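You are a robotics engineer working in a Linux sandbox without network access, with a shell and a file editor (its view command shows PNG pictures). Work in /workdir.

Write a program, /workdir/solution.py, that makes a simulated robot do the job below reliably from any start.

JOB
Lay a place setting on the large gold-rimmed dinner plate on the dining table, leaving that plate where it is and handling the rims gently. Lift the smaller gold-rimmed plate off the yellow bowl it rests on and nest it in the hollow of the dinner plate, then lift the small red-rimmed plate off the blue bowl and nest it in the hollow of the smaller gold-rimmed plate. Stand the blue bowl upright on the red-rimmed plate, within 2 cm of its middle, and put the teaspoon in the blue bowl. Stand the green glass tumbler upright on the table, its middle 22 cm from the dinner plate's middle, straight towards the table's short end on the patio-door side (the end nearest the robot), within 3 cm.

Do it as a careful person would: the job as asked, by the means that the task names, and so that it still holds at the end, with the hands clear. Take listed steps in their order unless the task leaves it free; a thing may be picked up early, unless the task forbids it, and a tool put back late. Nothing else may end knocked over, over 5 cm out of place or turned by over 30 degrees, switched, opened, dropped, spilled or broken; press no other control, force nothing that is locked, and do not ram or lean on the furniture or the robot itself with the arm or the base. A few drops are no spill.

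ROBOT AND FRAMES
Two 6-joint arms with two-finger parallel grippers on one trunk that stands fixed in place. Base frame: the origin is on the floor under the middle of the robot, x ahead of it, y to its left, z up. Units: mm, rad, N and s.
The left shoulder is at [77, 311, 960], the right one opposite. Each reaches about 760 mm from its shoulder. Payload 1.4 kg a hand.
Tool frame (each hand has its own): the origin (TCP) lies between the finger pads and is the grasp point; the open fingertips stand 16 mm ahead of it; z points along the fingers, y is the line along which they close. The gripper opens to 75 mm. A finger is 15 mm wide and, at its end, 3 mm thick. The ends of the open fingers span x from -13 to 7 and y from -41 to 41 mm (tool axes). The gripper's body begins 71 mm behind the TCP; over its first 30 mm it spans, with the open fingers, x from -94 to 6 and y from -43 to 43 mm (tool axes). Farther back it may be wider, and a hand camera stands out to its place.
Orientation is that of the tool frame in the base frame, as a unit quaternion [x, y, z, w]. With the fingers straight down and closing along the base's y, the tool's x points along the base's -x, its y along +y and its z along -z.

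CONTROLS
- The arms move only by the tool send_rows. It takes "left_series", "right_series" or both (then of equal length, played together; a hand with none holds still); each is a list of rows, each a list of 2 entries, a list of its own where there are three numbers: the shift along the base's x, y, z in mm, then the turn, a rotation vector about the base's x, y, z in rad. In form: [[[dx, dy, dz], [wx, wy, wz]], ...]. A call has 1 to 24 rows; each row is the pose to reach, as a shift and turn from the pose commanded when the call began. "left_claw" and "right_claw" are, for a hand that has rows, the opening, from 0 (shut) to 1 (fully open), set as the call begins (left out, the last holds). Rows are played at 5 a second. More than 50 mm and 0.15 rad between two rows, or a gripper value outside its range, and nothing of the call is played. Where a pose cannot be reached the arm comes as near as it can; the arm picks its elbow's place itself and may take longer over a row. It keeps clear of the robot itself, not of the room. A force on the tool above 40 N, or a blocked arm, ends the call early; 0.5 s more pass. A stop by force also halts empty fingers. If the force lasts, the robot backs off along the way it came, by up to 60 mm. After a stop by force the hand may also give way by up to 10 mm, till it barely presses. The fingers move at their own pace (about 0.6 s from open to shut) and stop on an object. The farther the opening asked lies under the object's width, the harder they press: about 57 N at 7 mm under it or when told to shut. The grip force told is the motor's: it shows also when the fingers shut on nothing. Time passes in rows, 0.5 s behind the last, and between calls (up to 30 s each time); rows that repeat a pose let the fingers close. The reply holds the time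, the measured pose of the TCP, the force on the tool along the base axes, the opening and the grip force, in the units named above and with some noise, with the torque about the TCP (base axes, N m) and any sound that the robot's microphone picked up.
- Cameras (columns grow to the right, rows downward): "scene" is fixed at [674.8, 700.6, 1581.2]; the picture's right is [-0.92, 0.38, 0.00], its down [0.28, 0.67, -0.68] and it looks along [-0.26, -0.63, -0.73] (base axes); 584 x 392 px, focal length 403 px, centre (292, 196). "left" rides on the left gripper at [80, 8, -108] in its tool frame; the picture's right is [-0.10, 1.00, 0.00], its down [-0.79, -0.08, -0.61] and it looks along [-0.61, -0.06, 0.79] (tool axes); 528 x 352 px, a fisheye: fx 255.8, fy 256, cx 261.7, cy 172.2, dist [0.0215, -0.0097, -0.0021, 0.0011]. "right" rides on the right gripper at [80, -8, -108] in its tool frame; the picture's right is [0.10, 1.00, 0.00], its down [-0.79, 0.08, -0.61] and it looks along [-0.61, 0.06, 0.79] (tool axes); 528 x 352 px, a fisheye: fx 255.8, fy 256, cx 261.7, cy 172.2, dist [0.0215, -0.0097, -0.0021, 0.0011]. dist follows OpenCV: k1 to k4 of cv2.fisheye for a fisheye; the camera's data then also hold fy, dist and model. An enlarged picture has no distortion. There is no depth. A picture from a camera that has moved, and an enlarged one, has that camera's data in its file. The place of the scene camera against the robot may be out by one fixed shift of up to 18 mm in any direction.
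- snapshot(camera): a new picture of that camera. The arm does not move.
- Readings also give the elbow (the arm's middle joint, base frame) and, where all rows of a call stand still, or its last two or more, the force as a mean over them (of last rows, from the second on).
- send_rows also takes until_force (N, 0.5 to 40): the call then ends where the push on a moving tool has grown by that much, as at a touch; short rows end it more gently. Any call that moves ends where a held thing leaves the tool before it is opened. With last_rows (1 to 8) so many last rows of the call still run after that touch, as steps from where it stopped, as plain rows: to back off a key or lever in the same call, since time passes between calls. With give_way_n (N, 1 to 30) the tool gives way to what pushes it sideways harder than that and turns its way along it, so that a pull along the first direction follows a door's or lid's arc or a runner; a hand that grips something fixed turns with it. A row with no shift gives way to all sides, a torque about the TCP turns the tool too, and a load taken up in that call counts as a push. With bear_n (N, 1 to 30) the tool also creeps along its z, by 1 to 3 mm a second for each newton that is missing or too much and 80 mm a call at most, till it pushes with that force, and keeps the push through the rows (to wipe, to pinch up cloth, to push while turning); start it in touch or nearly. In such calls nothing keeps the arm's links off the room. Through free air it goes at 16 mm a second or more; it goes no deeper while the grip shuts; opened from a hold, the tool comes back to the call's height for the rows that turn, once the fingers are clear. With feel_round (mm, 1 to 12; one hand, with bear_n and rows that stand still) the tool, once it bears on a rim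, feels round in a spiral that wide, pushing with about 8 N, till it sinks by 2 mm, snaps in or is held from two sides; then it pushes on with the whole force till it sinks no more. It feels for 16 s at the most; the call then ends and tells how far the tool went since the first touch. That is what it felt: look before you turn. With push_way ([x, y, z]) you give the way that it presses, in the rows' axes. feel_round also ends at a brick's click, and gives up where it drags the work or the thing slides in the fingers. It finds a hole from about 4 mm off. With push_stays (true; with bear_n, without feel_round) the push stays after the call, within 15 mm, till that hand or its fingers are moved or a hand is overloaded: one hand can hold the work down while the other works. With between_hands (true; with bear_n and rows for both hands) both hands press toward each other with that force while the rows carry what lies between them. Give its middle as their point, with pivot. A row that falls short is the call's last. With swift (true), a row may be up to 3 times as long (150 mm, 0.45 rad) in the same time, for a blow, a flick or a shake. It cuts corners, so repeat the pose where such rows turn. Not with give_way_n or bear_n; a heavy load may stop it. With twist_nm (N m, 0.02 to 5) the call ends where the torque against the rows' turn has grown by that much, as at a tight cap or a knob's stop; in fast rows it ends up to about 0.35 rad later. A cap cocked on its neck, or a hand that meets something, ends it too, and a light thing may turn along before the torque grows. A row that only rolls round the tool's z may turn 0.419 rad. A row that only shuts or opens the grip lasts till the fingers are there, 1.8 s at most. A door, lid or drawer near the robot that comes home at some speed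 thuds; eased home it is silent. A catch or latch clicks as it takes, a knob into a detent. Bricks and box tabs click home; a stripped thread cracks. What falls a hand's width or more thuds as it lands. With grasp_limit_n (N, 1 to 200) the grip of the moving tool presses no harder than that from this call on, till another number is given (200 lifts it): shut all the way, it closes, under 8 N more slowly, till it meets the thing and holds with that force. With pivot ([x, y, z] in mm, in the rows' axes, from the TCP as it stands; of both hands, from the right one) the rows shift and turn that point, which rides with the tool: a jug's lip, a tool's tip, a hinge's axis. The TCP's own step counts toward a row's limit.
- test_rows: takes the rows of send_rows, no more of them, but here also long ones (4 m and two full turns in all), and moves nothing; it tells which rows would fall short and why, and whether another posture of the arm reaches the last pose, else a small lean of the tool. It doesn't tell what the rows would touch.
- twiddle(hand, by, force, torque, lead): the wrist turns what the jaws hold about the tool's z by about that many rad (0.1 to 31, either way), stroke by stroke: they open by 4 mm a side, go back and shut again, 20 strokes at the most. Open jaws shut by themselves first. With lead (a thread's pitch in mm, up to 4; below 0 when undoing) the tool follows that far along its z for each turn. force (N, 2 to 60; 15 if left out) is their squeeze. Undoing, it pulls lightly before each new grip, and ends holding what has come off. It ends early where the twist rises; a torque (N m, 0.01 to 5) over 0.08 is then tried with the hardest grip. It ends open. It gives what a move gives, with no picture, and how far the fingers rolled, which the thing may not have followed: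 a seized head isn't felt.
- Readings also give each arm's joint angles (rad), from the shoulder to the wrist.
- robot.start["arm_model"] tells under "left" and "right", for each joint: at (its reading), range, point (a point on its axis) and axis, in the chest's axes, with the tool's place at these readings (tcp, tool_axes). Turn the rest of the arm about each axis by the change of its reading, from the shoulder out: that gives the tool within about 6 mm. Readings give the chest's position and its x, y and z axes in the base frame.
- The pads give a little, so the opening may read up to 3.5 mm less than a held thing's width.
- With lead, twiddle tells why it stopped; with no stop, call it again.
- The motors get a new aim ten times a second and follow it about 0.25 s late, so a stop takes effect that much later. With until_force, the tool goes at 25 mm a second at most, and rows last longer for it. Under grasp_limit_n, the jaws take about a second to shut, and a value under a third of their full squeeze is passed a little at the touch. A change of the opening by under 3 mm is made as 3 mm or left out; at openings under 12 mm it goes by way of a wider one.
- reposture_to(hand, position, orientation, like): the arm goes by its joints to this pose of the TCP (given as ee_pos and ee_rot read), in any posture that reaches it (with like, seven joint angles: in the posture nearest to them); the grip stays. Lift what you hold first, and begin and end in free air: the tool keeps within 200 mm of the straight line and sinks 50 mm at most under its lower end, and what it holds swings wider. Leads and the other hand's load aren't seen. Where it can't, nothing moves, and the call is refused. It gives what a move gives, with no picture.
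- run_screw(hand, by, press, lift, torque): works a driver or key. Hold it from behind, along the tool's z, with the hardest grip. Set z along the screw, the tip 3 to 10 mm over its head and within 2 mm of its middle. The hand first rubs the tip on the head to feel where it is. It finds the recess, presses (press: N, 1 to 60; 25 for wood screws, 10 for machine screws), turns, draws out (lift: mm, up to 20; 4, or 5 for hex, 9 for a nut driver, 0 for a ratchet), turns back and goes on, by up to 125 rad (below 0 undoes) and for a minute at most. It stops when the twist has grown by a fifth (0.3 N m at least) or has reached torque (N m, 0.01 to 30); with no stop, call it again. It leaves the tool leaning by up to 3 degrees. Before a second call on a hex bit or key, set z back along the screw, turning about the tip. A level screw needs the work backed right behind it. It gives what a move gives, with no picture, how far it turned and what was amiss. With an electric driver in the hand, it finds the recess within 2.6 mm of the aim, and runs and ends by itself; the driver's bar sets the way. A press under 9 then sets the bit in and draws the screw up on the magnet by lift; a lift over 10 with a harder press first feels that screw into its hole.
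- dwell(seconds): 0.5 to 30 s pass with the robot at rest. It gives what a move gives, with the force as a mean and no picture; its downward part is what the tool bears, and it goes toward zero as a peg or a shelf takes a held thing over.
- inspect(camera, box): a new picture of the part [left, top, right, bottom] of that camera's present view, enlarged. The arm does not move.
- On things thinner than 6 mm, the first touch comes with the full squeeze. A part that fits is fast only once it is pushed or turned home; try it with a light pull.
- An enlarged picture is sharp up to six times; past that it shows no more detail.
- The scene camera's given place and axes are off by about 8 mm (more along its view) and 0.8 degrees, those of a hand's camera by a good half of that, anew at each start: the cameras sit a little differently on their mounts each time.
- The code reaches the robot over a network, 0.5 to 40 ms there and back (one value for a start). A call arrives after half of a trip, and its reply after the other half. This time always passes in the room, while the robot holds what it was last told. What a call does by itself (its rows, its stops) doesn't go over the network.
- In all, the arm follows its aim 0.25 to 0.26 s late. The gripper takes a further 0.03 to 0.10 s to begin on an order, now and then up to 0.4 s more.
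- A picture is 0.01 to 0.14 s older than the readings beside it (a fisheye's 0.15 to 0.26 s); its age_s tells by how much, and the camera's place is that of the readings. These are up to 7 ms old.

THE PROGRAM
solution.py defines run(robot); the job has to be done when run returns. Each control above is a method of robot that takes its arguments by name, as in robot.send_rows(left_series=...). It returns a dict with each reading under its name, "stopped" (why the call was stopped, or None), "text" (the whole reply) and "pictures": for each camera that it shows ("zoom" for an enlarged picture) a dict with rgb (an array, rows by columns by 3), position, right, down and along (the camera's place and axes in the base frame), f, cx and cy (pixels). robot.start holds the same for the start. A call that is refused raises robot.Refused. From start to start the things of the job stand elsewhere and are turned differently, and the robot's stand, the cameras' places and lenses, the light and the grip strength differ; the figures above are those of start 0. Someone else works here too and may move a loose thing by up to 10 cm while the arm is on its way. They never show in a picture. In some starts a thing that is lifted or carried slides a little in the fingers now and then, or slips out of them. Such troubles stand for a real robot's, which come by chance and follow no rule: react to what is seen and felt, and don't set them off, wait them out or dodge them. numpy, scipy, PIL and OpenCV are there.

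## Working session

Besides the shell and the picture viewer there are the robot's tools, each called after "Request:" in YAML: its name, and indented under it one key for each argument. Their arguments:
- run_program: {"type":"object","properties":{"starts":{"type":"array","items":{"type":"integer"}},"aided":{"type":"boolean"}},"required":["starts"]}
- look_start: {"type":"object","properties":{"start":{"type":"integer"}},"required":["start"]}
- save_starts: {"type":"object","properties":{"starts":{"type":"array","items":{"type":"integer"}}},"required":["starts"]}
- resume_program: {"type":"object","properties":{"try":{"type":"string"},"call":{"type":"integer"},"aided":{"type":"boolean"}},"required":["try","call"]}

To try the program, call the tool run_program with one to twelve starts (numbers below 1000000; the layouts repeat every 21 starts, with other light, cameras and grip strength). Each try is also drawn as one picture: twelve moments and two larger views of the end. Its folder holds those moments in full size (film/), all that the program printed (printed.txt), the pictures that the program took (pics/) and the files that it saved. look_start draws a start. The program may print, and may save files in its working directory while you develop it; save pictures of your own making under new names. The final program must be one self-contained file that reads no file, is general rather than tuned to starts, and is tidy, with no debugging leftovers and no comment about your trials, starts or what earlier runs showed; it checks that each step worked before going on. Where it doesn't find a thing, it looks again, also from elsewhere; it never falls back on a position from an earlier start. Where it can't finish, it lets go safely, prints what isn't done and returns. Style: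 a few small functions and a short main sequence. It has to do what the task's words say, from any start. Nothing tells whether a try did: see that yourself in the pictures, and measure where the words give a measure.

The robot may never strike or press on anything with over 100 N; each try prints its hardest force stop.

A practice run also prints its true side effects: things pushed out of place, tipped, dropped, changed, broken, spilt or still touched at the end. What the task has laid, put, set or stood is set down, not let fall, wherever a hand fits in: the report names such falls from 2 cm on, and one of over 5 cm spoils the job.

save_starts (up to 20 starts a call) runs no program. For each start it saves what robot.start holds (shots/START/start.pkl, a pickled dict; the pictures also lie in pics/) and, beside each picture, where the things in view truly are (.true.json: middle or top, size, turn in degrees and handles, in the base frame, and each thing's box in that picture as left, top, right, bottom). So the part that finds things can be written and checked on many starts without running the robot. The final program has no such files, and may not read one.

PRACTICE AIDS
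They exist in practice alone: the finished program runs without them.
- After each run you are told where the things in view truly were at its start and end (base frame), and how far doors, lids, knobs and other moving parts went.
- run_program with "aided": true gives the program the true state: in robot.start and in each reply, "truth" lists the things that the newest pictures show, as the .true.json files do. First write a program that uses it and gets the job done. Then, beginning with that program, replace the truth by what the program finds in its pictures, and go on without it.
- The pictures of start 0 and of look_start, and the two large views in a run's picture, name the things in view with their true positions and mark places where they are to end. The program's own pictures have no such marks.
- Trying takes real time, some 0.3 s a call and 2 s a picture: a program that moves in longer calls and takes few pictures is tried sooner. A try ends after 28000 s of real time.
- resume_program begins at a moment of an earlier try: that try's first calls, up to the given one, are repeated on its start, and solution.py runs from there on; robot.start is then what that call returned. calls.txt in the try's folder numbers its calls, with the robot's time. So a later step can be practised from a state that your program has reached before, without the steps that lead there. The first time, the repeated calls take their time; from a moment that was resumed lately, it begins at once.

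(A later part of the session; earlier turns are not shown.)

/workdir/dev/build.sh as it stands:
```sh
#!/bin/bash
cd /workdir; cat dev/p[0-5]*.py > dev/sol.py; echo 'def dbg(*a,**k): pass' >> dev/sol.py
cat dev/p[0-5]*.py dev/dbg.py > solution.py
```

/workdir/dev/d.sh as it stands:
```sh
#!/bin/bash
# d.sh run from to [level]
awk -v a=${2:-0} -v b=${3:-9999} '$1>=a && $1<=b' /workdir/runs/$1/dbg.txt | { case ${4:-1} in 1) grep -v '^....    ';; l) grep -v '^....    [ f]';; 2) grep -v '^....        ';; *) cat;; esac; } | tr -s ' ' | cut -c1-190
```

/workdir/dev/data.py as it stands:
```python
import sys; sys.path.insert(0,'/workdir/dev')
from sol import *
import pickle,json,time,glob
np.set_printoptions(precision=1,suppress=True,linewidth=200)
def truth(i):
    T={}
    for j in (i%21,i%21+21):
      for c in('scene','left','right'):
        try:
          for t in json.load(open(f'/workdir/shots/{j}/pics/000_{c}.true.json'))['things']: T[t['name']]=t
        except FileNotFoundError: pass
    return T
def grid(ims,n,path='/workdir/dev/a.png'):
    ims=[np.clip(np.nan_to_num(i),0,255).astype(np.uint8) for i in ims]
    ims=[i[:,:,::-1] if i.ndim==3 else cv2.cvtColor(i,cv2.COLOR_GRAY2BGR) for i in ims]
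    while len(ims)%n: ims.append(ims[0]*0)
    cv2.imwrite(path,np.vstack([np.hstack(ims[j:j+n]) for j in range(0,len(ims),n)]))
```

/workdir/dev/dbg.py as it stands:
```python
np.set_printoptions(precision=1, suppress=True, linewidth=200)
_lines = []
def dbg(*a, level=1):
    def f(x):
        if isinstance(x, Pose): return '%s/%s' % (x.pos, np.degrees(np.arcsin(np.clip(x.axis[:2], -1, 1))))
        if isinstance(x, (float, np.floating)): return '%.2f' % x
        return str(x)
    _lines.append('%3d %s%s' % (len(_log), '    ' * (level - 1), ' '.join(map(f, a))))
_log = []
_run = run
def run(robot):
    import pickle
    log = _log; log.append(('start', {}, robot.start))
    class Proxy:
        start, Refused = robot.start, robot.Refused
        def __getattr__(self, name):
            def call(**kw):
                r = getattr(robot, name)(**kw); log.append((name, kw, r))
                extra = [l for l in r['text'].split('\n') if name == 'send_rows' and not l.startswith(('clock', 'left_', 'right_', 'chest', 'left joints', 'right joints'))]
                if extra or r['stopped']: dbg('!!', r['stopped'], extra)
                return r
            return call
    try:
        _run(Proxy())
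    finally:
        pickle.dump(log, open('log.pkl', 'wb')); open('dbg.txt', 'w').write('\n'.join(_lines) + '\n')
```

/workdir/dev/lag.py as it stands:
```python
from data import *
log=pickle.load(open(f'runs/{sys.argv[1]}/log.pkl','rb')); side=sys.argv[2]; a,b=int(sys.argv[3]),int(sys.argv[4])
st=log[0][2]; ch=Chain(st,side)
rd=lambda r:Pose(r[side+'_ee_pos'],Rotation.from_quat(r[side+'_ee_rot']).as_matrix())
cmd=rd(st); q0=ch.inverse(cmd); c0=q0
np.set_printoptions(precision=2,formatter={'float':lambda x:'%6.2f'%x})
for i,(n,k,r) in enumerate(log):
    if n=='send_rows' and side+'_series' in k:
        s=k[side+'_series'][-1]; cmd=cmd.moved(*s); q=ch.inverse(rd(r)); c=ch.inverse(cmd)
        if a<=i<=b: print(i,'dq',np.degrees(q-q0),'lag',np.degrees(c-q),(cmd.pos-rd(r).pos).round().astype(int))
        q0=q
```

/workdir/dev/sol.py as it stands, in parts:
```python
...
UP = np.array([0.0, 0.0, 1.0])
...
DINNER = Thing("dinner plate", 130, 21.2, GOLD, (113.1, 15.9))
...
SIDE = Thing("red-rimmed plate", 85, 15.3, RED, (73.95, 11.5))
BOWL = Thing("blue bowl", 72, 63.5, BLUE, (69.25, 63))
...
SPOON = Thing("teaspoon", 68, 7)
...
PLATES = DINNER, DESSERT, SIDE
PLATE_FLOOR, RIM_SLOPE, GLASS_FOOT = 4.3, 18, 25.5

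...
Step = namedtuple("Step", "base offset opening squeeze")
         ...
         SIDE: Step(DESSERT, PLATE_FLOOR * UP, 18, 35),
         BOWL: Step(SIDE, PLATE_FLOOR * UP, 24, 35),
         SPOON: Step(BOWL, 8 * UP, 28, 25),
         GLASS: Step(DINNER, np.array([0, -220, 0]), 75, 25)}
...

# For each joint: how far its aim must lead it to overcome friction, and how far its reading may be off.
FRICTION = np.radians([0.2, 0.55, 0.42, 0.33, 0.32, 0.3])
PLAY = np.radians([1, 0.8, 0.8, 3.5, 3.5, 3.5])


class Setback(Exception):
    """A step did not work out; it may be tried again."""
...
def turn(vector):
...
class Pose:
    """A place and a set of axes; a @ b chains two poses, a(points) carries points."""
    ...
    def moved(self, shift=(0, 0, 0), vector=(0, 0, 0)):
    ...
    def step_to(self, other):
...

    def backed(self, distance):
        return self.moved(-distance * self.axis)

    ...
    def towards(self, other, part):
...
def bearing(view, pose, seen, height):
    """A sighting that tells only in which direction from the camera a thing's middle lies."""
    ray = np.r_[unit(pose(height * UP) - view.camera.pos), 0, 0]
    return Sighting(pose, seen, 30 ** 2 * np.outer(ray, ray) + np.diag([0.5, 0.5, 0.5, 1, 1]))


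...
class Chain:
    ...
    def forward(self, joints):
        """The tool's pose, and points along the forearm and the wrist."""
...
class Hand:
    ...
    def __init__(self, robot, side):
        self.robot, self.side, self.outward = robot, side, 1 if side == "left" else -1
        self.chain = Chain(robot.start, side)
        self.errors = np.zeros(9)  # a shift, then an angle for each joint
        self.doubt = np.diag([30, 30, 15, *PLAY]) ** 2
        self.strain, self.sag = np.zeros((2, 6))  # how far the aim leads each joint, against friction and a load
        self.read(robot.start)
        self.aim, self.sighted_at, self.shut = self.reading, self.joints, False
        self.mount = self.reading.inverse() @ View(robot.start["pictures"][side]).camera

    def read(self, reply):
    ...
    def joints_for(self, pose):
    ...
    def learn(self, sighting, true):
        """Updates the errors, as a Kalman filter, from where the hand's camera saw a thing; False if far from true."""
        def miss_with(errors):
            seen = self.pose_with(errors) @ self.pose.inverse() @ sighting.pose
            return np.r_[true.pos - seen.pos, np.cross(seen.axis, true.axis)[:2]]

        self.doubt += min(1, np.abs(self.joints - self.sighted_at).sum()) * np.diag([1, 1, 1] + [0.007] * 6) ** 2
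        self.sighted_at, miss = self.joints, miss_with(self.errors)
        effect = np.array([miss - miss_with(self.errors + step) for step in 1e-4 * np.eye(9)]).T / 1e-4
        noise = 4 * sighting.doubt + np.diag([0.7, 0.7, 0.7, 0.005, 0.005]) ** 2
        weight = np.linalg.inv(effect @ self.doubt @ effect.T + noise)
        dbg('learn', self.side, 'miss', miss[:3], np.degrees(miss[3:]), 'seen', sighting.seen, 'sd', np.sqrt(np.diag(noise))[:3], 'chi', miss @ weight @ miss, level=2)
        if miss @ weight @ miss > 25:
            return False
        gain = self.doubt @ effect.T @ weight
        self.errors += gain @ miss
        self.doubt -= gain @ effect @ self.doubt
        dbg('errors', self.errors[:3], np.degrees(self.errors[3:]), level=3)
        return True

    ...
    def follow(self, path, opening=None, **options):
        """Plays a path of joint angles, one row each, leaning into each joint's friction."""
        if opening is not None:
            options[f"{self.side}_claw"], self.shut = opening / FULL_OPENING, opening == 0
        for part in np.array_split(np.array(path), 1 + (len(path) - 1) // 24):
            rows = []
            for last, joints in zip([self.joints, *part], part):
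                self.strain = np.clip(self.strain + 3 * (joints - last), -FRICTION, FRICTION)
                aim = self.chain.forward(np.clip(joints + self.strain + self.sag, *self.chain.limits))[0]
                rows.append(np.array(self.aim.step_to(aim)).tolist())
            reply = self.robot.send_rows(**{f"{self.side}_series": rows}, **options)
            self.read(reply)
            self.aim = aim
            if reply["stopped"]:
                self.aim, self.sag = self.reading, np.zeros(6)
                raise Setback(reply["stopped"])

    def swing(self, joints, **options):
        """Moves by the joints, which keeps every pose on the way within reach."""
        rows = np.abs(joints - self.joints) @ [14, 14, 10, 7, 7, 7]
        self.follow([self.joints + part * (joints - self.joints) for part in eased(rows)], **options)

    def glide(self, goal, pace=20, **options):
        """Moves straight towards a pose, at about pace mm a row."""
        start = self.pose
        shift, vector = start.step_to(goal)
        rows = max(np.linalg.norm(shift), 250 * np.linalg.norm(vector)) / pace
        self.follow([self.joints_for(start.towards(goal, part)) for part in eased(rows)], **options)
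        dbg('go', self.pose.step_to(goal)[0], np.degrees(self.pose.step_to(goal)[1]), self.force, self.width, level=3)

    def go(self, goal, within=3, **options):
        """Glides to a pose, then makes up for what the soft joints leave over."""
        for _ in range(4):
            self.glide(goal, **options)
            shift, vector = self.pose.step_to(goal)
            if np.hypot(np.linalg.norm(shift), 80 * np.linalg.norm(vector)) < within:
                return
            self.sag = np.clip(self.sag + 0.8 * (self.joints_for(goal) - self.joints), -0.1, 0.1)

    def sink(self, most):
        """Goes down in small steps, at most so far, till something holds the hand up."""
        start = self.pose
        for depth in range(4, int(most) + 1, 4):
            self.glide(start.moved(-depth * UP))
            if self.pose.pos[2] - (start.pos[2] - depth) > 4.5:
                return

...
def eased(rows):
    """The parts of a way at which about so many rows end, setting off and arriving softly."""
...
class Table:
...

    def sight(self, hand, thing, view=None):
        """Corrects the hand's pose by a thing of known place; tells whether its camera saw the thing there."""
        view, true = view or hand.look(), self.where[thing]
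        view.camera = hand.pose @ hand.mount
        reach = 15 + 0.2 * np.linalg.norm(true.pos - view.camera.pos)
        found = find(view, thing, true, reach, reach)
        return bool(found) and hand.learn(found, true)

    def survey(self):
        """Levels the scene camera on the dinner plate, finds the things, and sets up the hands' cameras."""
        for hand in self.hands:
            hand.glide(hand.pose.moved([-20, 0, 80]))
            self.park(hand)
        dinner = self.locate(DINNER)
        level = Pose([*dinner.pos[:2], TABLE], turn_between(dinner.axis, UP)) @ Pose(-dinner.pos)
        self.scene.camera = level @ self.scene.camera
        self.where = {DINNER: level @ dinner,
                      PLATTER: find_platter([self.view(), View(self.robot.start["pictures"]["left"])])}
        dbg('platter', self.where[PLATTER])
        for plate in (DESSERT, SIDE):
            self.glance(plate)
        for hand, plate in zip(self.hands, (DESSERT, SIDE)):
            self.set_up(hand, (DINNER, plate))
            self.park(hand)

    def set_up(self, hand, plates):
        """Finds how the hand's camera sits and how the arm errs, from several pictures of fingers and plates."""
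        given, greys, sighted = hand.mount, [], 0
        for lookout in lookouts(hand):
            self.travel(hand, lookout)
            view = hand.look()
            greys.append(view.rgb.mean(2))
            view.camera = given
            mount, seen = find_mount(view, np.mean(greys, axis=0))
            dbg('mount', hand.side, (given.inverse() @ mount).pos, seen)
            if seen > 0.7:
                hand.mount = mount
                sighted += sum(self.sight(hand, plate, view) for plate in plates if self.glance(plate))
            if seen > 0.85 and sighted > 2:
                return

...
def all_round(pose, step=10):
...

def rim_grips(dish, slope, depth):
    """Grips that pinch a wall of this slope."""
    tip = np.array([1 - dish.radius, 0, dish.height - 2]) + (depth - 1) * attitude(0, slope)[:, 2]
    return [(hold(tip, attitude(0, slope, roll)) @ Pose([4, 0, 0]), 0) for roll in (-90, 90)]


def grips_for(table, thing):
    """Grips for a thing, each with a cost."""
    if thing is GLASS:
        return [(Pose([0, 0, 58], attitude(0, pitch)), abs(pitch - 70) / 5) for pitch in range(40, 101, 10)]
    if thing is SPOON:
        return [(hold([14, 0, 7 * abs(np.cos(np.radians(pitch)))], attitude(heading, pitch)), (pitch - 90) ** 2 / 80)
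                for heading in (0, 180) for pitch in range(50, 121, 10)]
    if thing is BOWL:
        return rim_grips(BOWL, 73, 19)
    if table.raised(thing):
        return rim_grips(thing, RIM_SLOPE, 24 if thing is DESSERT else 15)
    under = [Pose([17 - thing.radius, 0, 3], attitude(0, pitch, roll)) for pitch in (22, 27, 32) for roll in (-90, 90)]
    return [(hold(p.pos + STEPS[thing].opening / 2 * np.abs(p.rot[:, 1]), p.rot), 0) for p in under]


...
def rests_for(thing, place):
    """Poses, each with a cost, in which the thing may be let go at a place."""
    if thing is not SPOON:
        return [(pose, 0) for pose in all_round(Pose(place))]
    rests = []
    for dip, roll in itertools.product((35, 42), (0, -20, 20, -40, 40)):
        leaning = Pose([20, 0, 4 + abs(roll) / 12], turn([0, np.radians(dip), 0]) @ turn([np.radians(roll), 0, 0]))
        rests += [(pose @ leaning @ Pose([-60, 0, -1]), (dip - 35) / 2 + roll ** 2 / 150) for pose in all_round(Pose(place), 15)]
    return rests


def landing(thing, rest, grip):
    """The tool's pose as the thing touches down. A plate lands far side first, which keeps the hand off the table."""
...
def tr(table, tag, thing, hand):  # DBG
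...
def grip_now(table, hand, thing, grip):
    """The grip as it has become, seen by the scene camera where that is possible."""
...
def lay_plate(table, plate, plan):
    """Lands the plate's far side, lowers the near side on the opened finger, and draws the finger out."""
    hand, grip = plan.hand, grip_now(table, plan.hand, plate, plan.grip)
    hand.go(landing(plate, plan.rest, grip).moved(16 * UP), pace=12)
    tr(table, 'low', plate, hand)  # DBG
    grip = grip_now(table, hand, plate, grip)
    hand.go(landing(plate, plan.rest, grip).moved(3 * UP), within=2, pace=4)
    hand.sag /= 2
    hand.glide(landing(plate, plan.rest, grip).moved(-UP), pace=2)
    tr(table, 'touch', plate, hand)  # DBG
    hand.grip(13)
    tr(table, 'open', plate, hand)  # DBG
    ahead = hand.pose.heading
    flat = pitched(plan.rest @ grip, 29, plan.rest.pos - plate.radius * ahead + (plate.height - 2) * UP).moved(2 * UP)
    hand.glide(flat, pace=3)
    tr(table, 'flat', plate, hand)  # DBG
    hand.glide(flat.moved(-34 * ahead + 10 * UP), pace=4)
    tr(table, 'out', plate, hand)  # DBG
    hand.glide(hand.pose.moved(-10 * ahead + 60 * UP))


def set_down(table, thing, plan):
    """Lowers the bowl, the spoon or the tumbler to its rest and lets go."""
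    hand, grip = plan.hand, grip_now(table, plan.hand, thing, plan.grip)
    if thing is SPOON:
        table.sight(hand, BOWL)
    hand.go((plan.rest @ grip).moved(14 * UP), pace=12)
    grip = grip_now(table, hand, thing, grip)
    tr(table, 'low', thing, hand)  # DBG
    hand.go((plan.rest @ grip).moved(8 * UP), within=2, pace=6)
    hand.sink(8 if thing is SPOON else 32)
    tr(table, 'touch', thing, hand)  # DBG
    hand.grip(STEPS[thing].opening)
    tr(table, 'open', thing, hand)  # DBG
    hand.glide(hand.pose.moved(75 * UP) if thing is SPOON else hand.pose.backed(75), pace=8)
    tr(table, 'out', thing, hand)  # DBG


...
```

```bash
cd /workdir; cat > dev/ed.py <<'E'
import glob
def rep(old,new,count=1):
    hits=[f for f in sorted(glob.glob('/workdir/dev/p[0-5]*.py')) if old in open(f).read()]
    assert len(hits)==1,(hits,old)
    s=open(hits[0]).read(); assert count==0 or s.count(old)==count,(s.count(old),old)
    open(hits[0],'w').write(s.replace(old,new))
def between(a,b,new):
    hits=[f for f in sorted(glob.glob('/workdir/dev/p[0-5]*.py')) if a in open(f).read()]
    assert len(hits)==1,(hits,a)
    s=open(hits[0]).read(); assert s.count(a)==1,a
    i=s.index(a); j=s.index(b,i+1) if b else len(s)
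    open(hits[0],'w').write(s[:i]+new+s[j:])
E
cd dev; python3 - <<'E'
from ed import *
rep('''    def backed(self''','''    def distance(self, other):
        """Length of the step to another pose, with a turn counted as 250 mm a radian."""
        return max(np.linalg.norm(self.step_to(other), axis=1) * [1, 250])

    def backed(self''')
between('''        for part in np.array_split(np.array(path)''','''    def swing(''','''        aims = [self.aim]
        for last, joints in zip([self.joints, *path], path):
            self.strain = np.clip(self.strain + 3 * (joints - last), -FRICTION, FRICTION)
            aim = self.chain.forward(np.clip(joints + self.strain + self.sag, *self.chain.limits))[0]
            aims += [aims[-1].towards(aim, part) for part in np.linspace(0, 1, 2 + int(aims[-1].distance(aim) / 36))[1:]]
        for batch in np.array_split(aims[1:], (len(aims) + 22) // 24):
            options[f"{self.side}_series"] = np.array([self.aim.step_to(aim) for aim in batch]).tolist()
            reply = self.robot.send_rows(**options)
            self.read(reply)
            self.aim = batch[-1]
            if reply["stopped"]:
                self.aim, self.sag = self.reading, np.zeros(6)
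                raise Setback(reply["stopped"])

''')
rep('''        shift, vector = start.step_to(goal)
        rows = max(np.linalg.norm(shift), 250 * np.linalg.norm(vector)) / pace
        self.follow([self.joints_for(start.towards(goal, part)) for part in eased(rows)], **options)
''','''        self.follow([self.joints_for(start.towards(goal, part)) for part in eased(start.distance(goal) / pace)], **options)
''')
rep("- self.joints), -0.1, 0.1)","- self.joints), -MOST_SAG, MOST_SAG)")
rep('''# For each joint: how far its aim must lead it to overcome friction, and how far its reading may be off.
FRICTION = np.radians([0.2, 0.55, 0.42, 0.33, 0.32, 0.3])
''','''# For each joint: how far its aim must lead it against friction and, at most, a load; how far its reading may be off.
FRICTION = np.radians([0.2, 0.55, 0.42, 0.33, 0.32, 0.3])
MOST_SAG = np.radians([0.5, 2, 3, 8, 8, 3])
''')
rep("noise = 4 * sighting.doubt +","noise = 3 * sighting.doubt / sighting.seen ** 4 +")
rep('''        if miss @ weight @ miss > 25:
            return False''','''        if miss @ weight @ miss > 25:
            self.doubt += FIRST_DOUBT / 8
            return False''')
rep("self.doubt = np.diag([30, 30, 15, *PLAY]) ** 2","self.doubt = FIRST_DOUBT.copy()")
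rep("PLAY = np.radians([1, 0.8, 0.8, 3.5, 3.5, 3.5])\n","PLAY = np.radians([1, 0.8, 0.8, 3.5, 3.5, 3.5])\nFIRST_DOUBT = np.diag([30, 30, 12, *PLAY]) ** 2\n")
rep("30 ** 2 * np.outer(ray, ray) + np.diag([0.5, 0.5, 0.5, 1, 1])","30 ** 2 * np.outer(ray, ray) + np.diag([0.1, 0.1, 0.1, 1, 1])")
rep("return bool(found) and hand.learn(found, true)","return bool(found) and found.seen > least and hand.learn(found, true)")
rep("def sight(self, hand, thing, view=None):","def sight(self, hand, thing, view=None, least=0.5):")
rep("self.sight(hand, plate, view) for plate","self.sight(hand, plate, view, 0.72) for plate")
rep("self.set_up(hand, (DINNER, plate))","self.set_up(hand, (plate, DINNER))")
rep("if seen > 0.85 and sighted > 2:","if seen > 0.85 and min(sighted, len(greys)) > 1:")
rep("SPOON: Step(BOWL, 8 * UP, 28, 25)","SPOON: Step(BOWL, FLOOR * UP, 28, 25)")
rep("BOWL: Step(SIDE, PLATE_FLOOR * UP, 24, 35)","BOWL: Step(SIDE, PLATE_FLOOR * UP, 26, 35)")
rep("PLATE_FLOOR","FLOOR",0)
between('''    for dip, roll in itertools''','''    return rests''','''    for roll in (0, -20, 20, -40, 40):
        leaning = Pose([21, 0, abs(roll) / 12], turn([0, np.radians(39), 0]) @ turn([np.radians(roll), 0, 0]))
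        rests += [(pose @ leaning @ Pose([-60, 0, 0]), roll ** 2 / 150) for pose in all_round(Pose(place))]
''')
rep("def rim_grips(dish, slope, depth):","def rim_grips(dish, slope, depth, inset=1):")
rep("np.array([1 - dish.radius, 0,","np.array([inset - dish.radius, 0,")
rep("rim_grips(BOWL, 73, 19)","rim_grips(BOWL, 72, 20, inset=4)")
between('''    hand.go((plan.rest @ grip).moved(14 * UP), pace=12)''','''    tr(table, 'touch', thing''','''    hand.go((plan.rest @ grip).moved(24 * UP), pace=12)
    grip = grip_now(table, hand, thing, grip)
    tr(table, 'low', thing, hand)  # DBG
    if thing is BOWL:
        hand.land(plan.rest @ grip)
    else:
        hand.sink(24 if thing is SPOON else 48)
''')
between('''    hand.go(landing(plate, plan.rest, grip).moved(3 * UP)''','''    tr(table, 'touch', plate''','''    hand.land(landing(plate, plan.rest, grip))
''')
rep('''    def sink(self''','''    def land(self, goal):
        """Brings a load down on something at a known height, which takes over half of its weight."""
        self.go(goal.moved(4 * UP), within=2.5, pace=4)
        self.sag /= 2
        self.glide(goal.moved(-UP), pace=2)

    def sink(self''')
E
./build.sh
```

```text
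(no output)
```

Request:
run_program:
  starts: [0,5,8,11,17,20]
  aided: true

```text
start 0: the program ran to its end; ended at 421 s after 290 calls; force stops 0; side effects: none; picture: runs/009_start0/film.png
truly, at the start (base frame, mm): gold rimmed dessert plate middle [530.0, 320.0, 859.0], turned -180.0 degrees; gold rimmed dinner plate middle [614.0, 19.0, 781.0], turned 180.0 degrees; holiday side plate middle [530.0, -209.0, 834.0], turned -180.0 degrees; blue cereal bowl middle [530.0, -210.0, 802.0], turned -180.0 degrees; green juice tumbler middle [311.0, -146.0, 813.0], turned 94.0 degrees; teaspoon middle [357.0, 115.0, 773.0], turned -21.0 degrees; yellow latte bowl middle [530.0, 320.0, 810.0], turned -180.0 degrees; pewter centerpiece dish middle [520.0, 750.0, 810.0], turned -180.0 degrees
truly, at the end (base frame, mm): gold rimmed dessert plate middle [638.0, -11.0, 782.0], turned -172.0 degrees; gold rimmed dinner plate middle [651.0, -13.0, 781.0], turned -175.0 degrees; holiday side plate middle [530.0, -209.0, 834.0], turned -180.0 degrees; blue cereal bowl middle [530.0, -210.0, 802.0], turned -180.0 degrees; green juice tumbler middle [311.0, -146.0, 813.0], turned 94.0 degrees; teaspoon middle [357.0, 115.0, 773.0], turned -21.0 degrees; yellow latte bowl middle [530.0, 320.0, 810.0], turned 180.0 degrees
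Setback with the smaller gold-rimmed plate: stopped in row 3 (left hand): the arm was blocked; the commanded pose is now the measured one
Setback with the smaller gold-rimmed plate: the smaller gold-rimmed plate is not in the fingers
Setback with the smaller gold-rimmed plate: the smaller gold-rimmed plate is not in the fingers
Setback with the red-rimmed plate: the fingers did not get round the red-rimmed plate
Setback with the red-rimmed plate: the fingers did not get round the red-rimmed plate
Setback with the red-rimmed plate: the fingers did not get round the red-rimmed plate
Setback with the red-rimmed plate: the fingers did not get round the red-rimmed plate
Giving up, as the red-rimmed plate would not go to its place. Not in place: red-rimmed plate, blue bowl, teaspoon, green tumbler.

start 5: the program ran to its end; ended at 299 s after 253 calls; force stops 0; side effects: none; picture: runs/009_start5/film.png
truly, at the start (base frame, mm): gold rimmed dessert plate middle [530.0, 320.0, 859.0], turned -180.0 degrees; gold rimmed dinner plate middle [495.0, 97.0, 781.0], turned 180.0 degrees; holiday side plate middle [530.0, -209.0, 834.0], turned -180.0 degrees; blue cereal bowl middle [530.0, -210.0, 802.0], turned -180.0 degrees; green juice tumbler middle [308.0, 48.0, 813.0], turned -21.0 degrees; teaspoon middle [368.0, 315.0, 773.0], turned 99.0 degrees; pewter centerpiece dish middle [520.0, 750.0, 810.0], turned -180.0 degrees; yellow latte bowl middle [530.0, 320.0, 810.0], turned -180.0 degrees
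truly, at the end (base frame, mm): gold rimmed dessert plate middle [495.0, 92.0, 782.0], turned 172.0 degrees; gold rimmed dinner plate middle [495.0, 97.0, 781.0], turned -180.0 degrees; holiday side plate middle [493.0, 94.0, 785.0], turned -175.0 degrees; blue cereal bowl middle [494.0, 95.0, 813.0], turned 177.0 degrees; green juice tumbler middle [497.0, -119.0, 813.0], turned -22.0 degrees; dining table top [790.0, 825.0, 770.0], turned -180.0 degrees; teaspoon middle [510.0, 107.0, 820.0], turned -142.0 degrees; yellow latte bowl middle [530.0, 320.0, 810.0], turned -180.0 degrees
The place is laid.

start 8: the program ran to its end; ended at 306 s after 249 calls; force stops 0; side effects: none; picture: runs/009_start8/film.png
truly, at the start (base frame, mm): gold rimmed dessert plate middle [530.0, 270.0, 859.0], turned -180.0 degrees; gold rimmed dinner plate middle [544.0, -14.0, 781.0], turned 180.0 degrees; holiday side plate middle [530.0, -259.0, 834.0], turned -180.0 degrees; blue cereal bowl middle [530.0, -260.0, 802.0], turned -180.0 degrees; green juice tumbler middle [349.0, -168.0, 813.0], turned 118.0 degrees; teaspoon middle [379.0, 226.0, 773.0], turned -123.0 degrees; yellow latte bowl middle [530.0, 270.0, 810.0], turned -180.0 degrees; pewter centerpiece dish middle [520.0, 700.0, 810.0], turned -180.0 degrees; red ceramic tree middle [830.0, 300.0, 880.0], turned -180.0 degrees
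truly, at the end (base frame, mm): gold rimmed dessert plate middle [545.0, -15.0, 782.0], turned 179.0 degrees; gold rimmed dinner plate middle [544.0, -14.0, 781.0], turned -180.0 degrees; holiday side plate middle [545.0, -16.0, 785.0], turned 142.0 degrees; blue cereal bowl middle [542.0, -16.0, 813.0], turned -173.0 degrees; green juice tumbler middle [543.0, -232.0, 813.0], turned 118.0 degrees; teaspoon middle [563.0, -14.0, 820.0], turned -178.0 degrees; yellow latte bowl middle [530.0, 270.0, 810.0], turned -180.0 degrees
The place is laid.

start 11: the program ran to its end; ended at 286 s after 245 calls; force stops 0; side effects: none; picture: runs/009_start11/film.png
truly, at the start (base frame, mm): gold rimmed dessert plate middle [480.0, 270.0, 859.0], turned -180.0 degrees; gold rimmed dinner plate middle [465.0, -24.0, 781.0], turned 180.0 degrees; holiday side plate middle [480.0, -259.0, 834.0], turned -180.0 degrees; blue cereal bowl middle [480.0, -260.0, 802.0], turned -180.0 degrees; green juice tumbler middle [273.0, -225.0, 813.0], turned -106.0 degrees; teaspoon middle [285.0, 280.0, 773.0], turned -97.0 degrees; yellow latte bowl middle [480.0, 270.0, 810.0], turned -180.0 degrees; red ceramic tree middle [780.0, 300.0, 880.0], turned -180.0 degrees; pewter centerpiece dish middle [470.0, 700.0, 810.0], turned -180.0 degrees
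truly, at the end (base frame, mm): gold rimmed dessert plate middle [464.0, -24.0, 782.0], turned 158.0 degrees; gold rimmed dinner plate middle [465.0, -24.0, 781.0], turned -180.0 degrees; holiday side plate middle [467.0, -23.0, 785.0], turned -169.0 degrees; blue cereal bowl middle [466.0, -24.0, 813.0], turned -173.0 degrees; green juice tumbler middle [472.0, -228.0, 813.0], turned -108.0 degrees; dining table top [740.0, 775.0, 770.0], turned -180.0 degrees; teaspoon middle [487.0, -17.0, 820.0], turned -172.0 degrees; yellow latte bowl middle [480.0, 270.0, 810.0], turned -180.0 degrees
The place is laid.

start 17: the program ran to its end; ended at 385 s after 358 calls; force stops 0; side effects: none; picture: runs/009_start17/film.png
truly, at the start (base frame, mm): gold rimmed dessert plate middle [530.0, 270.0, 859.0], turned -180.0 degrees; gold rimmed dinner plate middle [528.0, 20.0, 781.0], turned 180.0 degrees; holiday side plate middle [530.0, -259.0, 834.0], turned -180.0 degrees; blue cereal bowl middle [530.0, -260.0, 802.0], turned -180.0 degrees; green juice tumbler middle [334.0, -201.0, 813.0], turned -100.0 degrees; teaspoon middle [333.0, 272.0, 773.0], turned -1.0 degrees; yellow latte bowl middle [530.0, 270.0, 810.0], turned -180.0 degrees; pewter centerpiece dish middle [520.0, 700.0, 810.0], turned -180.0 degrees; red ceramic tree middle [830.0, 300.0, 880.0], turned -180.0 degrees
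truly, at the end (base frame, mm): gold rimmed dessert plate middle [531.0, 21.0, 782.0], turned -180.0 degrees; gold rimmed dinner plate middle [528.0, 20.0, 781.0], turned -180.0 degrees; holiday side plate middle [532.0, 22.0, 785.0], turned 151.0 degrees; blue cereal bowl middle [529.0, 17.0, 813.0], turned -179.0 degrees; green juice tumbler middle [526.0, -221.0, 813.0], turned -100.0 degrees; teaspoon middle [515.0, 2.0, 820.0], turned 53.0 degrees; yellow latte bowl middle [530.0, 270.0, 810.0], turned -180.0 degrees
The place is laid.

start 20: the program ran to its end; ended at 388 s after 328 calls; force stops 0; side effects: latte bowl tipped; latte bowl was pushed out of place; teaspoon was let fall 2 cm into its place; picture: runs/009_start20/film.png
truly, at the start (base frame, mm): gold rimmed dessert plate middle [580.0, 220.0, 859.0], turned -180.0 degrees; gold rimmed dinner plate middle [604.0, -78.0, 781.0], turned 180.0 degrees; holiday side plate middle [580.0, -309.0, 834.0], turned -180.0 degrees; blue cereal bowl middle [580.0, -310.0, 802.0], turned -180.0 degrees; green juice tumbler middle [331.0, -292.0, 813.0], turned 136.0 degrees; teaspoon middle [425.0, 205.0, 773.0], turned 64.0 degrees; yellow latte bowl middle [580.0, 220.0, 810.0], turned -180.0 degrees; pewter centerpiece dish middle [570.0, 650.0, 810.0], turned -180.0 degrees
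truly, at the end (base frame, mm): gold rimmed dessert plate middle [609.0, -77.0, 782.0], turned 175.0 degrees; gold rimmed dinner plate middle [604.0, -76.0, 781.0], turned 178.0 degrees; holiday side plate middle [611.0, -77.0, 785.0], turned 165.0 degrees; blue cereal bowl middle [613.0, -78.0, 813.0], turned -170.0 degrees; green juice tumbler middle [607.0, -295.0, 813.0], turned 137.0 degrees; teaspoon middle [604.0, -96.0, 820.0], turned 59.0 degrees; yellow latte bowl middle [596.0, 180.0, 818.0], turned -160.0 degrees
Setback with the smaller gold-rimmed plate: stopped in row 7 (left hand): the held thing left the tool; the commanded pose is now the measured one
Setback with the smaller gold-rimmed plate: the smaller gold-rimmed plate is not in the fingers
The place is laid.
```

```bash
cd /workdir; dev/d.sh 009_start0 36 95 3 | grep -v find; python3 dev/trace.py 009_start0 0 170; echo; dev/d.sh 009_start20 36 70 3 | grep -v find; python3 dev/trace.py 009_start20 0 70
```

```text
 39 PLAN smaller gold-rimmed plate left 3.01 [(-20, 18), (-20, 18)] 880.84
 42 learn left miss [ 3.5 -6.3 3. ] [-0.8 0.1] seen 0.94 sd [0.9 0.7 0.8] chi 1.79
 42 errors [11.8 2.6 2.1] [-0.1 -0.1 0.5 2. 0.1 -1.4]
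 43 go [4.1 2.7 1.8] [ 0.6 -0.5 -0.1] [-0.9 -0.6 2.1] 19.80
 44 go [-3.3 -1.5 -1.5] [-0.5 0.5 0.3] [-1.1 -0.9 1.9] 19.80
 45 go [ 0.1 -0.1 1.4] [ 0.2 -0.3 -0.3] [ 2. 0.1 -1.6] 19.80
 47 go [-0.8 -0.8 0.2] [-0.1 -0. -0.4] [-2.6 0. 2.3] 19.80
 48 at dessert [ 530 320 859 0 -180] tip [459. 344.1 858.1] pitch 18.02 w 19.80 F [-2.6 0. 2.3]
 50 shut dessert [529 321 861 2 180] tip [461.5 344.8 861.1] pitch 17.42 w 2.70 F [-2. 0.4 3.3]
 51 go [ 7.9 1.9 18.4] [ 1.2 -4.3 -1. ] [ 3. 1.8 -8.6] 2.70
 52 go [ 2.4 -1. 8.9] [ 0.5 -2.6 -1.2] [ 0.6 -0.7 -6.7] 2.70
 53 go [-0.7 -1.3 -0.7] [ 0. 0. -0.5] [-0.8 -0.1 -3.4] 2.70
 54 lift dessert [ 526 320 886 2 -180] tip [458.9 344.7 889. ] pitch 17.93 w 2.70 F [-0.8 -0.1 -3.4]
 55 held [532.9 322.6 881.6]/[-0.1 0.1] [528. 319.9 877.3]/[-0.7 1.7] tip [26.8 -0.1 -3.4]
 56 go [1.1 1.3 1.6] [ 0.1 -0.1 0. ] [-3.3 -0.5 -4.8] 2.70
 57 go [10.5 2.2 18. ] [-0.9 -3.7 1.9] [-6.2 3.6 -0.5] 3.00
 58 !! stopped in row 3 (left hand): the arm was blocked; the commanded pose is now the measured one ['stops so far: 1', 'stopped in row 3 (left hand): the arm was blocked; the commanded pos
 58 SETBACK stopped in row 3 (left hand): the arm was blocked; the commanded pose is now the measured one
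 59 !! None ['stops so far: 1']
 59 go [1.3 0. 5.2] [-0.4 -0.6 -0.1] [0.1 0.2 0.4] 3.00
 60 !! None ['stops so far: 1']
 60 go [ 1.2 -0.1 3.4] [-0.2 -0.3 -0.1] [ 2.3 -1.2 -4.8] 3.00
 61 !! None ['stops so far: 1']
 61 go [ 0.6 -1.2 3. ] [-0.3 -0.3 -0.1] [-1.4 0.3 0.2] 3.00
 62 !! None ['stops so far: 1']
 62 go [ 0.9 -0.6 3.8] [-0.3 -0. 0.1] [-2.1 0.1 -1. ] 3.00
 63 !! None ['stops so far: 1']
 63 go [ 0.8 -0.7 3. ] [ 0. -0.2 -0.2] [-1.6 1.6 -1.8] 3.00
 64 !! None ['stops so far: 1']
 64 go [ 0.6 -0.3 0.3] [-0.1 0. -0.1] [-3.1 2.1 1.1] 3.00
 65 !! None ['stops so far: 1']
 65 go [-1.3 -0.4 -2. ] [ 0.1 0.4 -0.2] [-3.8 1.7 -0.1] 2.70
 66 !! None ['stops so far: 1']
 66 go [-1. 1.5 -4.7] [ 0.2 0.9 -0.1] [-3.6 2. 0.1] 2.70
 67 !! None ['stops so far: 1']
 68 !! None ['stops so far: 1']
 68 go [-16.8 7.6 -38.4] [ 4.1 7.3 -0.4] [ 3.1 -0.4 -3.2] 22.80
 69 !! None ['stops so far: 1']
 69 go [-18.2 7.9 -40.4] [ 4.5 7.4 -0.7] [ 2.6 -1.4 -5. ] 22.80
 70 !! None ['stops so far: 1']
 71 !! None ['stops so far: 1']
 72 !! None ['stops so far: 1']
 73 !! None ['stops so far: 1']
 78 RESULT smaller gold-rimmed plate [-16. -8.6 -14.7] 0.59
 83 PLAN smaller gold-rimmed plate left 5.04 [(-30, 28), (-30, 27)] 839.83
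 84 !! None ['stops so far: 1']
 85 !! None ['stops so far: 1']
 86 !! None ['stops so far: 1']
 87 learn left miss [-1.4 3.9 -4.9] [0.8 0.4] seen 0.62 sd [3.5 1.1 2.1] chi 1.32
 87 errors [12.3 2. 2.2] [ 0.2 0. 0.7 2.3 0. -1.1]
 88 !! None ['stops so far: 1']
 88 go [-18.3 7.3 -40.7] [ 5.3 6.9 -1.2] [-2.4 1.1 5.8] 19.50
 89 !! None ['stops so far: 1']
 89 go [ 2.7 1. -9. ] [1.4 1.1 0.3] [-0.4 -2.3 0.7] 19.50
 90 !! None ['stops so far: 1']
 90 go [-0.2 -0.1 -6.1] [0.8 0.8 0.2] [-7.4 2.9 5. ] 19.50
 91 !! None ['stops so far: 1']
 91 go [ 0.4 2.2 -5.7] [0.6 0.9 0.6] [-5.8 2.3 3.7] 19.50
 93 !! None ['stops so far: 1']
 93 go [-1.3 0.5 -4.4] [ 0.2 0.3 -0.1] [-6.1 2.8 5. ] 19.50
 94 !! None ['stops so far: 1']
 94 go [-3.3 1.5 -8.7] [0.6 1.3 0.3] [-7.7 2.9 6.6] 19.50
 95 !! None ['stops so far: 1']
 95 go [ -7.6 0.4 -18.4] [ 1.6 3. -0. ] [-4. 4.7 6.4] 19.50
48 desser [529, 321, 861, 2, 180]
50 desser [517, 318, 862, 5, -179]
51 desser [523, 321, 872, 3, -179]
52 desser [526, 320, 886, 2, -180]
55 desser [529, 321, 888, 0, 180]
56 desser [603, 13, 859, 4, 178]
57 desser [591, 26, 818, 11, 179]
58 desser [590, 27, 807, 12, 179]
59 desser [590, 27, 805, 12, 179]
60 desser [590, 26, 802, 12, 179]
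61 desser [590, 26, 798, 12, 179]
62 desser [590, 27, 794, 12, 179]
64 desser [592, 26, 793, 11, 179]
66 desser [598, 23, 795, 12, 180]
67 desser [597, 23, 783, 1, -180]
92 desser [599, 22, 783, 1, -180]
93 desser [601, 21, 783, 1, -180]; dinner [618, 17, 781, 0, 180]
94 desser [622, 8, 783, 1, 178]; dinner [638, 3, 781, 0, 178]
120 dinner [640, 3, 781, 0, 178]
122 desser [627, 5, 783, 1, 178]; dinner [643, 1, 781, 0, 178]
123 desser [658, -11, 783, 0, 178]; dinner [673, -15, 781, 0, 178]
156 desser [663, -12, 782, 0, 178]
158 desser [665, -11, 794, 1, 177]; dinner [676, -14, 787, 5, 177]
160 desser [660, -15, 807, 10, 180]; dinner [670, -18, 798, 14, 179]
161 desser [657, -16, 809, 12, 180]; dinner [667, -19, 800, 16, 179]
166 desser [649, -16, 808, 10, -179]; dinner [660, -18, 799, 14, -180]
167 desser [651, -10, 814, 10, -179]; dinner [661, -12, 805, 14, -180]
168 desser [654, -7, 821, 9, -179]; dinner [665, -9, 812, 13, -179]
169 desser [654, -10, 822, 9, -180]; dinner [664, -12, 814, 12, 180]
170 desser [666, -9, 814, 8, 180]; dinner [677, -12, 805, 12, 179]

 38 PLAN smaller gold-rimmed plate left 3.01 [(-10, 18), (-10, 18)] 880.70
 41 learn left miss [ 5.1 -9.6 -3.4] [0.9 0.8] seen 0.63 sd [2.8 3. 2. ] chi 8.52
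 41 errors [-7. 8.6 -4. ] [-0.2 -0.7 -1.1 -2.4 -0.3 -3.1]
 42 go [1.3 0.8 1.4] [-0.2 -0.6 0.3] [ 0.6 -0.7 2.9] 19.80
 43 go [ 0.3 -1.4 1.2] [-0.2 0.2 -0.2] [-1.6 -1.1 -0.9] 19.80
 45 go [-2.8 -0.2 -1.5] [ 0.2 0.5 -0.2] [ 0. -1.7 4.2] 19.80
 46 at dessert [ 580 220 859 0 -180] tip [517.9 246. 859.8] pitch 17.42 w 19.80 F [ 0. -1.7 4.2]
 48 shut dessert [ 582 226 862 4 -178] tip [519. 247.6 859.1] pitch 17.56 w 2.90 F [-1. 0.7 2.6]
 49 go [ 8. -2. 18.9] [-1.3 -3.6 -0.1] [ 4.2 0.3 -7.2] 2.90
 50 go [ 7.7 -3.2 16.1] [-0.5 -3.9 -0.4] [-2.2 0.3 -4.6] 2.90
 51 go [ 4.4 0.5 12.7] [-0.1 -3. 0.7] [-3.8 -0.1 1.6] 2.90
 52 go [1.7 1.6 5.3] [-0.1 -1.3 0.1] [-1.2 1.7 -3. ] 2.90
 53 lift dessert [ 576 224 879 5 -178] tip [513.3 244.1 882.5] pitch 19.25 w 2.90 F [-1.2 1.7 -3. ]
 54 held [588.4 226.7 873.3]/[ 1.3 -0.1] [585.8 231.2 870.1]/[2.1 4.2] tip [26.1 -0.8 -5.9]
 55 go [ 2. -0.4 4.2] [ 0.1 -0.6 -0.2] [-2.5 1.6 -1.4] 2.90
 56 !! stopped in row 7 (left hand): the held thing left the tool; the commanded pose is now the measured one ['stopped in row 7 (left hand): the held thing left the tool; the commanded pose
 56 SETBACK stopped in row 7 (left hand): the held thing left the tool; the commanded pose is now the measured one
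 67 RESULT smaller gold-rimmed plate [ 92.7 121.2 9.6] 14.09
46 desser [582, 226, 862, 4, -178]; latte [580, 221, 811, 2, 180]
48 desser [569, 228, 864, 5, -178]; latte [581, 220, 810, 0, -179]
50 desser [572, 222, 868, 6, -179]
51 desser [576, 224, 879, 5, -178]
54 desser [578, 221, 884, 1, -178]
55 desser [697, 45, 792, 14, -156]; latte [596, 180, 818, 64, -160]
```

View /workdir/runs/009_start0/film.png

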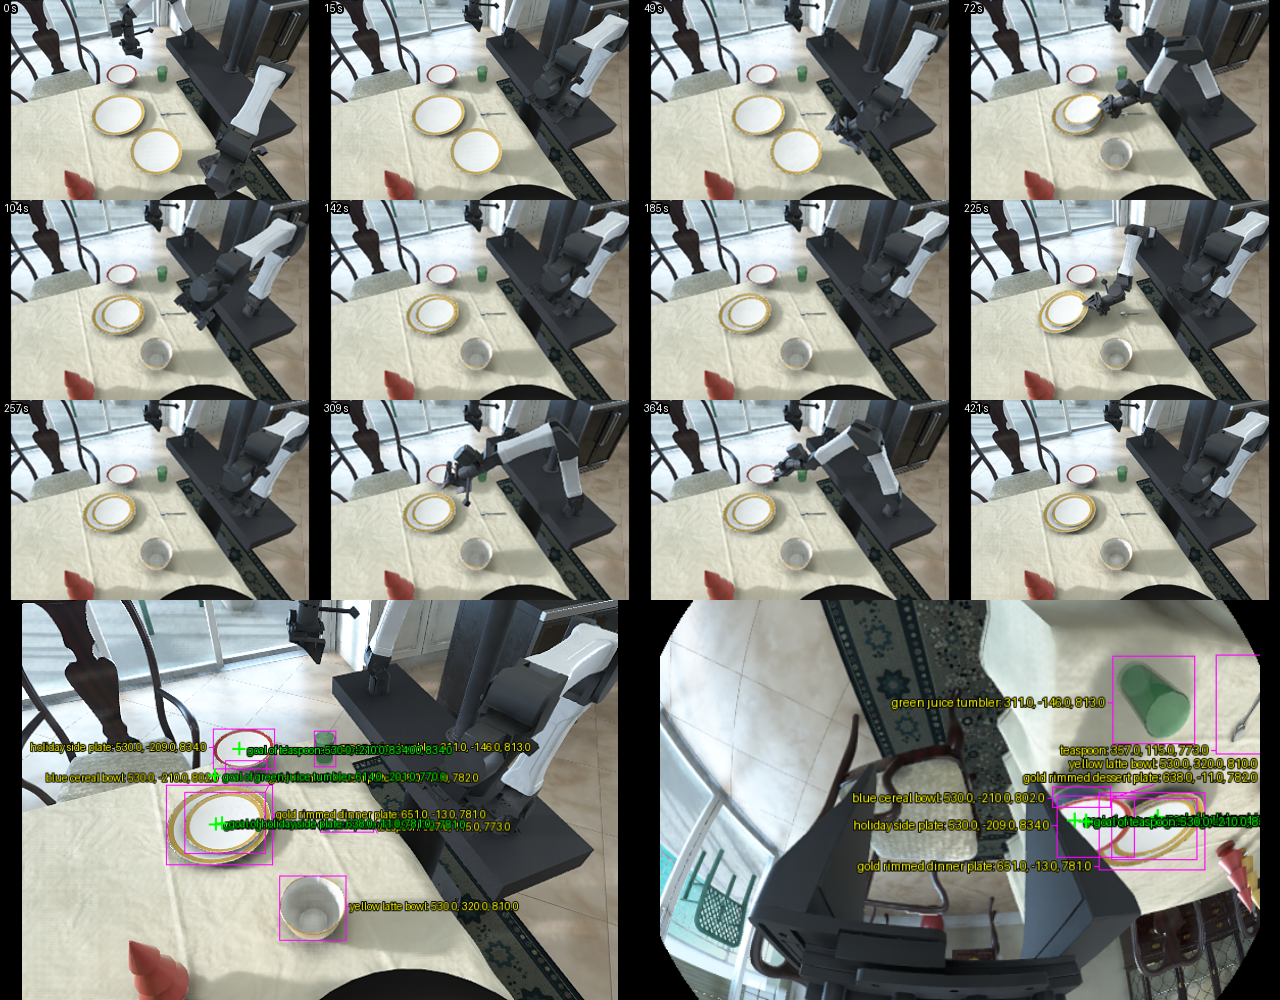

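```bash
cd /workdir; python3 dev/lag.py 009_start0 left 50 58; echo; python3 dev/lag.py 009_start20 left 48 55; echo; python3 dev/lag.py 007_start2 left 54 62;  python3 - <<'E'
import pickle
log=pickle.load(open('runs/009_start20/log.pkl','rb'))
print(log[54][2]['clock'],log[55][2]['text'][:900]); print([[round(x) for x in r[0]] for r in log[55][1]['left_series']]); print(log[54][2]['left_ee_pos'],log[54][2]['left_grip_force'])
E
```

```text
50 dq [  0.20  -7.88   0.97  12.99  -0.86   1.12] lag [  0.18  -1.63  -0.65  -2.74   1.72  -0.48] [ 6  2 21]
51 dq [ -0.07  -1.00  -0.61  -0.60  -0.14  -0.48] lag [  0.18  -1.49  -1.22  -5.25   2.97  -1.22] [ 9  1 30]
52 dq [  0.11  -0.17  -0.16  -2.64   1.21  -0.62] lag [  0.16  -1.39  -1.21  -4.58   2.99  -0.85] [ 7  0 28]
55 dq [ -0.63  -2.13  -1.42   5.05  -0.93   2.12] lag [ -0.07  -1.66  -1.53  -3.69   2.08  -0.47] [10  1 28]
56 dq [-56.33  13.10 -18.74   0.35 -50.33 -23.20] lag [ -0.10  -0.88  -1.73  -6.75  -0.01  -1.12] [15 -8 47]
57 dq [  0.22   0.84   0.30   5.69  -1.31   0.71] lag [ -0.05  -3.21  -2.47 -15.21  -0.32  -1.64] [ 31 -15 107]
58 dq [ -0.15   1.40  -0.07  -0.59  -0.24  -0.06] lag [  0.10  -3.26  -2.66 -15.85  -0.46  -1.61] [ 34 -14 111]

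48 dq [ -0.42  -8.25   1.58  10.92  -0.15  -0.69] lag [ -0.07  -1.46  -0.28  -1.88   0.65  -0.54] [ 7 -4 18]
49 dq [  0.24  -1.07  -0.17   1.38   0.21  -0.87] lag [  0.20  -1.12  -1.51  -5.68   0.70   0.14] [19 -5 38]
50 dq [  0.07   0.21  -0.38  -0.79   1.17   0.31] lag [ -0.27  -0.73  -1.55  -7.77  -0.37   0.93] [20 -6 45]
51 dq [ -0.49   0.07  -0.25  -1.56  -1.22   0.02] lag [ -0.00  -0.98  -1.43  -8.45  -0.62   1.16] [19 -3 49]
54 dq [ -1.42   0.80  -0.59  -0.89  -2.90   3.65] lag [  0.01  -0.53  -1.74  -8.16  -0.50   1.38] [19 -4 47]
55 dq [-16.15   5.45 -14.11   0.23 -15.81  -4.36] lag [-18.41  20.57 -43.54  27.21 -17.17  -8.08] [  17 -197   -4]

54 dq [-20.82  38.18 -84.36  66.02 -11.06 -24.76] lag [ -0.18  -0.65  -1.56  -2.35  -4.30   0.75] [ 5  0 27]
55 dq [ -0.63   0.74  -0.79   2.36  -1.38  -0.82] lag [ -0.08  -0.91  -1.14  -2.36  -4.40   0.98] [ 5  1 27]
58 dq [  0.08   6.22   5.37 -12.71  -0.15   0.74] lag [ -0.11  -0.40  -0.96  -3.30  -4.94   1.42] [ 6  0 24]
59 dq [ -0.17   1.37  -0.60  -0.43  -0.56   0.55] lag [  0.03  -0.71  -1.24  -3.16  -4.93   1.20] [ 7  0 28]
60 dq [  0.18   0.00  -0.19  -0.06   0.01   0.02] lag [ -0.03  -0.94  -1.57  -2.63  -4.96   0.80] [ 7 -1 31]
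61 dq [ -0.07  -0.02   0.07  -0.14  -0.04   0.00] lag [ -0.02  -1.17  -1.94  -1.99  -4.95   0.39] [ 7 -1 34]
67.3 clock: 69.5
left_ee_pos: [523.0, 131.0, 917.9]
left_ee_rot: [0.622, 0.477, 0.43, 0.447]
left_wrist_force: [1.0, 0.4, 0.2]
left_wrist_torque: [-0.04, -0.01, -0.02]
left_gripper_width: 0.0
left_grip_force: 43.2
left_joint angles: [0.567, 0.524, 0.0, 2.335, -1.035, 1.976, -1.581]
left_elbow: [188.0, 218.0, 1188.9]
right_ee_pos: [241.4, -359.0, 995.3]
right_ee_rot: [0.13, 0.987, -0.023, 0.088]
right_wrist_force: [-0.4, 0.8, -0.3]
right_wrist_torque: [-0.02, 0.02, 0.0]
right_gripper_width: 75.0
right_grip_force: 0.1
right_joint angles: [-0.291, -0.307, 0.0, 2.007, 1.262, 1.588, -0.031]
right_elbow: [3.0, -283.0, 1212.2]
left joints allow a turn about the tool's z of: [0.349, -3.665]
chest position: [-0.1, -0.1, 960.0]
chest axes: [[1.0, 0.0, 0.0], [0.0, 1.0, 0.0], [0.0, 0.0, 1.0]]
stopped in row 7 (left hand): the held thing left the tool; the commanded pose is now the measured one
[[-1, -11, -7], [0, -25, -7], [1, -40, -8], [2, -57, -8], [4, -78, -8], [6, -100, -8], [8, -125, -8], [10, -151, -9], [12, -177, -9], [14, -202, -9], [16, -224, -9], [18, -244, -9], [19, -262, -10], [21, -277, -10], [22, -290, -10], [23, -302, -10]]
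[498.6, 239.1, 877.6] 34.2
```

```bash
cd /workdir; sed -n 52,56p runs/009_start20/calls.txt | cut -c1-150; cat > solution.py <<'E'
import numpy as np
def run(robot):
    def show(r):
        print(r['clock'], r['left_ee_pos'], r['left_gripper_width'], r['left_grip_force'], [(t['centre'], t['tilt']) for t in r['truth'] if 'dessert' in t['name'] or 'latte' in t['name']], r['stopped'])
    for k in range(12):
        r = robot.send_rows(left_series=[[[0, -7, 0], [0, 0, 0]], [[1, -18, 0], [0, 0, 0]]]); show(r)
        if r['stopped']: break
E
```

```text
52 66.0 s snapshot
53 66.0 s inspect
54 67.3 s send_rows
55 69.5 s send_rows
56 70.8 s send_rows
```

Request:
resume_program:
  try: "009_start20"
  call: 54
  aided: true

```text
start 20: the program ran to its end; ended at 74 s after 6 calls; force stops 0; side effects: none; picture: runs/010_start20/film.png
truly, at the start (base frame, mm): gold rimmed dessert plate middle [580.0, 220.0, 859.0], turned -180.0 degrees; gold rimmed dinner plate middle [604.0, -78.0, 781.0], turned 180.0 degrees; holiday side plate middle [580.0, -309.0, 834.0], turned -180.0 degrees; blue cereal bowl middle [580.0, -310.0, 802.0], turned -180.0 degrees; green juice tumbler middle [331.0, -292.0, 813.0], turned 136.0 degrees; teaspoon middle [425.0, 205.0, 773.0], turned 64.0 degrees; yellow latte bowl middle [580.0, 220.0, 810.0], turned -180.0 degrees; pewter centerpiece dish middle [570.0, 650.0, 810.0], turned -180.0 degrees
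truly, at the end (base frame, mm): gold rimmed dessert plate middle [577.0, 51.0, 799.0], turned 151.0 degrees; gold rimmed dinner plate middle [604.0, -78.0, 783.0], turned -179.0 degrees; holiday side plate middle [580.0, -309.0, 834.0], turned -180.0 degrees; blue cereal bowl middle [580.0, -310.0, 802.0], turned -180.0 degrees; green juice tumbler middle [331.0, -292.0, 813.0], turned 136.0 degrees; teaspoon middle [425.0, 205.0, 773.0], turned 64.0 degrees; yellow latte bowl middle [581.0, 221.0, 810.0], turned -179.0 degrees; red ceramic tree middle [880.0, 250.0, 880.0], turned -180.0 degrees
68.8 [511.0, 219.4, 899.4] 4.0 32.2 [([590.0, 197.0, 875.0], 20), ([581.0, 220.0, 810.0], 0)] None
69.8 [511.7, 205.3, 901.8] 4.0 31.6 [([590.0, 191.0, 876.0], 21), ([581.0, 220.0, 810.0], 0)] None
70.7 [513.3, 187.6, 901.7] 4.0 32.7 [([592.0, 177.0, 874.0], 22), ([581.0, 220.0, 810.0], 0)] None
71.6 [513.2, 166.5, 902.4] 4.2 32.9 [([591.0, 156.0, 872.0], 24), ([581.0, 220.0, 810.0], 0)] None
72.5 [513.2, 150.7, 902.8] 4.2 32.7 [([590.0, 140.0, 871.0], 25), ([581.0, 220.0, 810.0], 0)] None
73.7 [518.1, 129.7, 915.6] 0.0 43.0 [([578.0, 51.0, 798.0], 17), ([581.0, 221.0, 810.0], 0)] stopped in row 2 (left hand): the held thing left the tool; the commanded pose is now the measured one
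```

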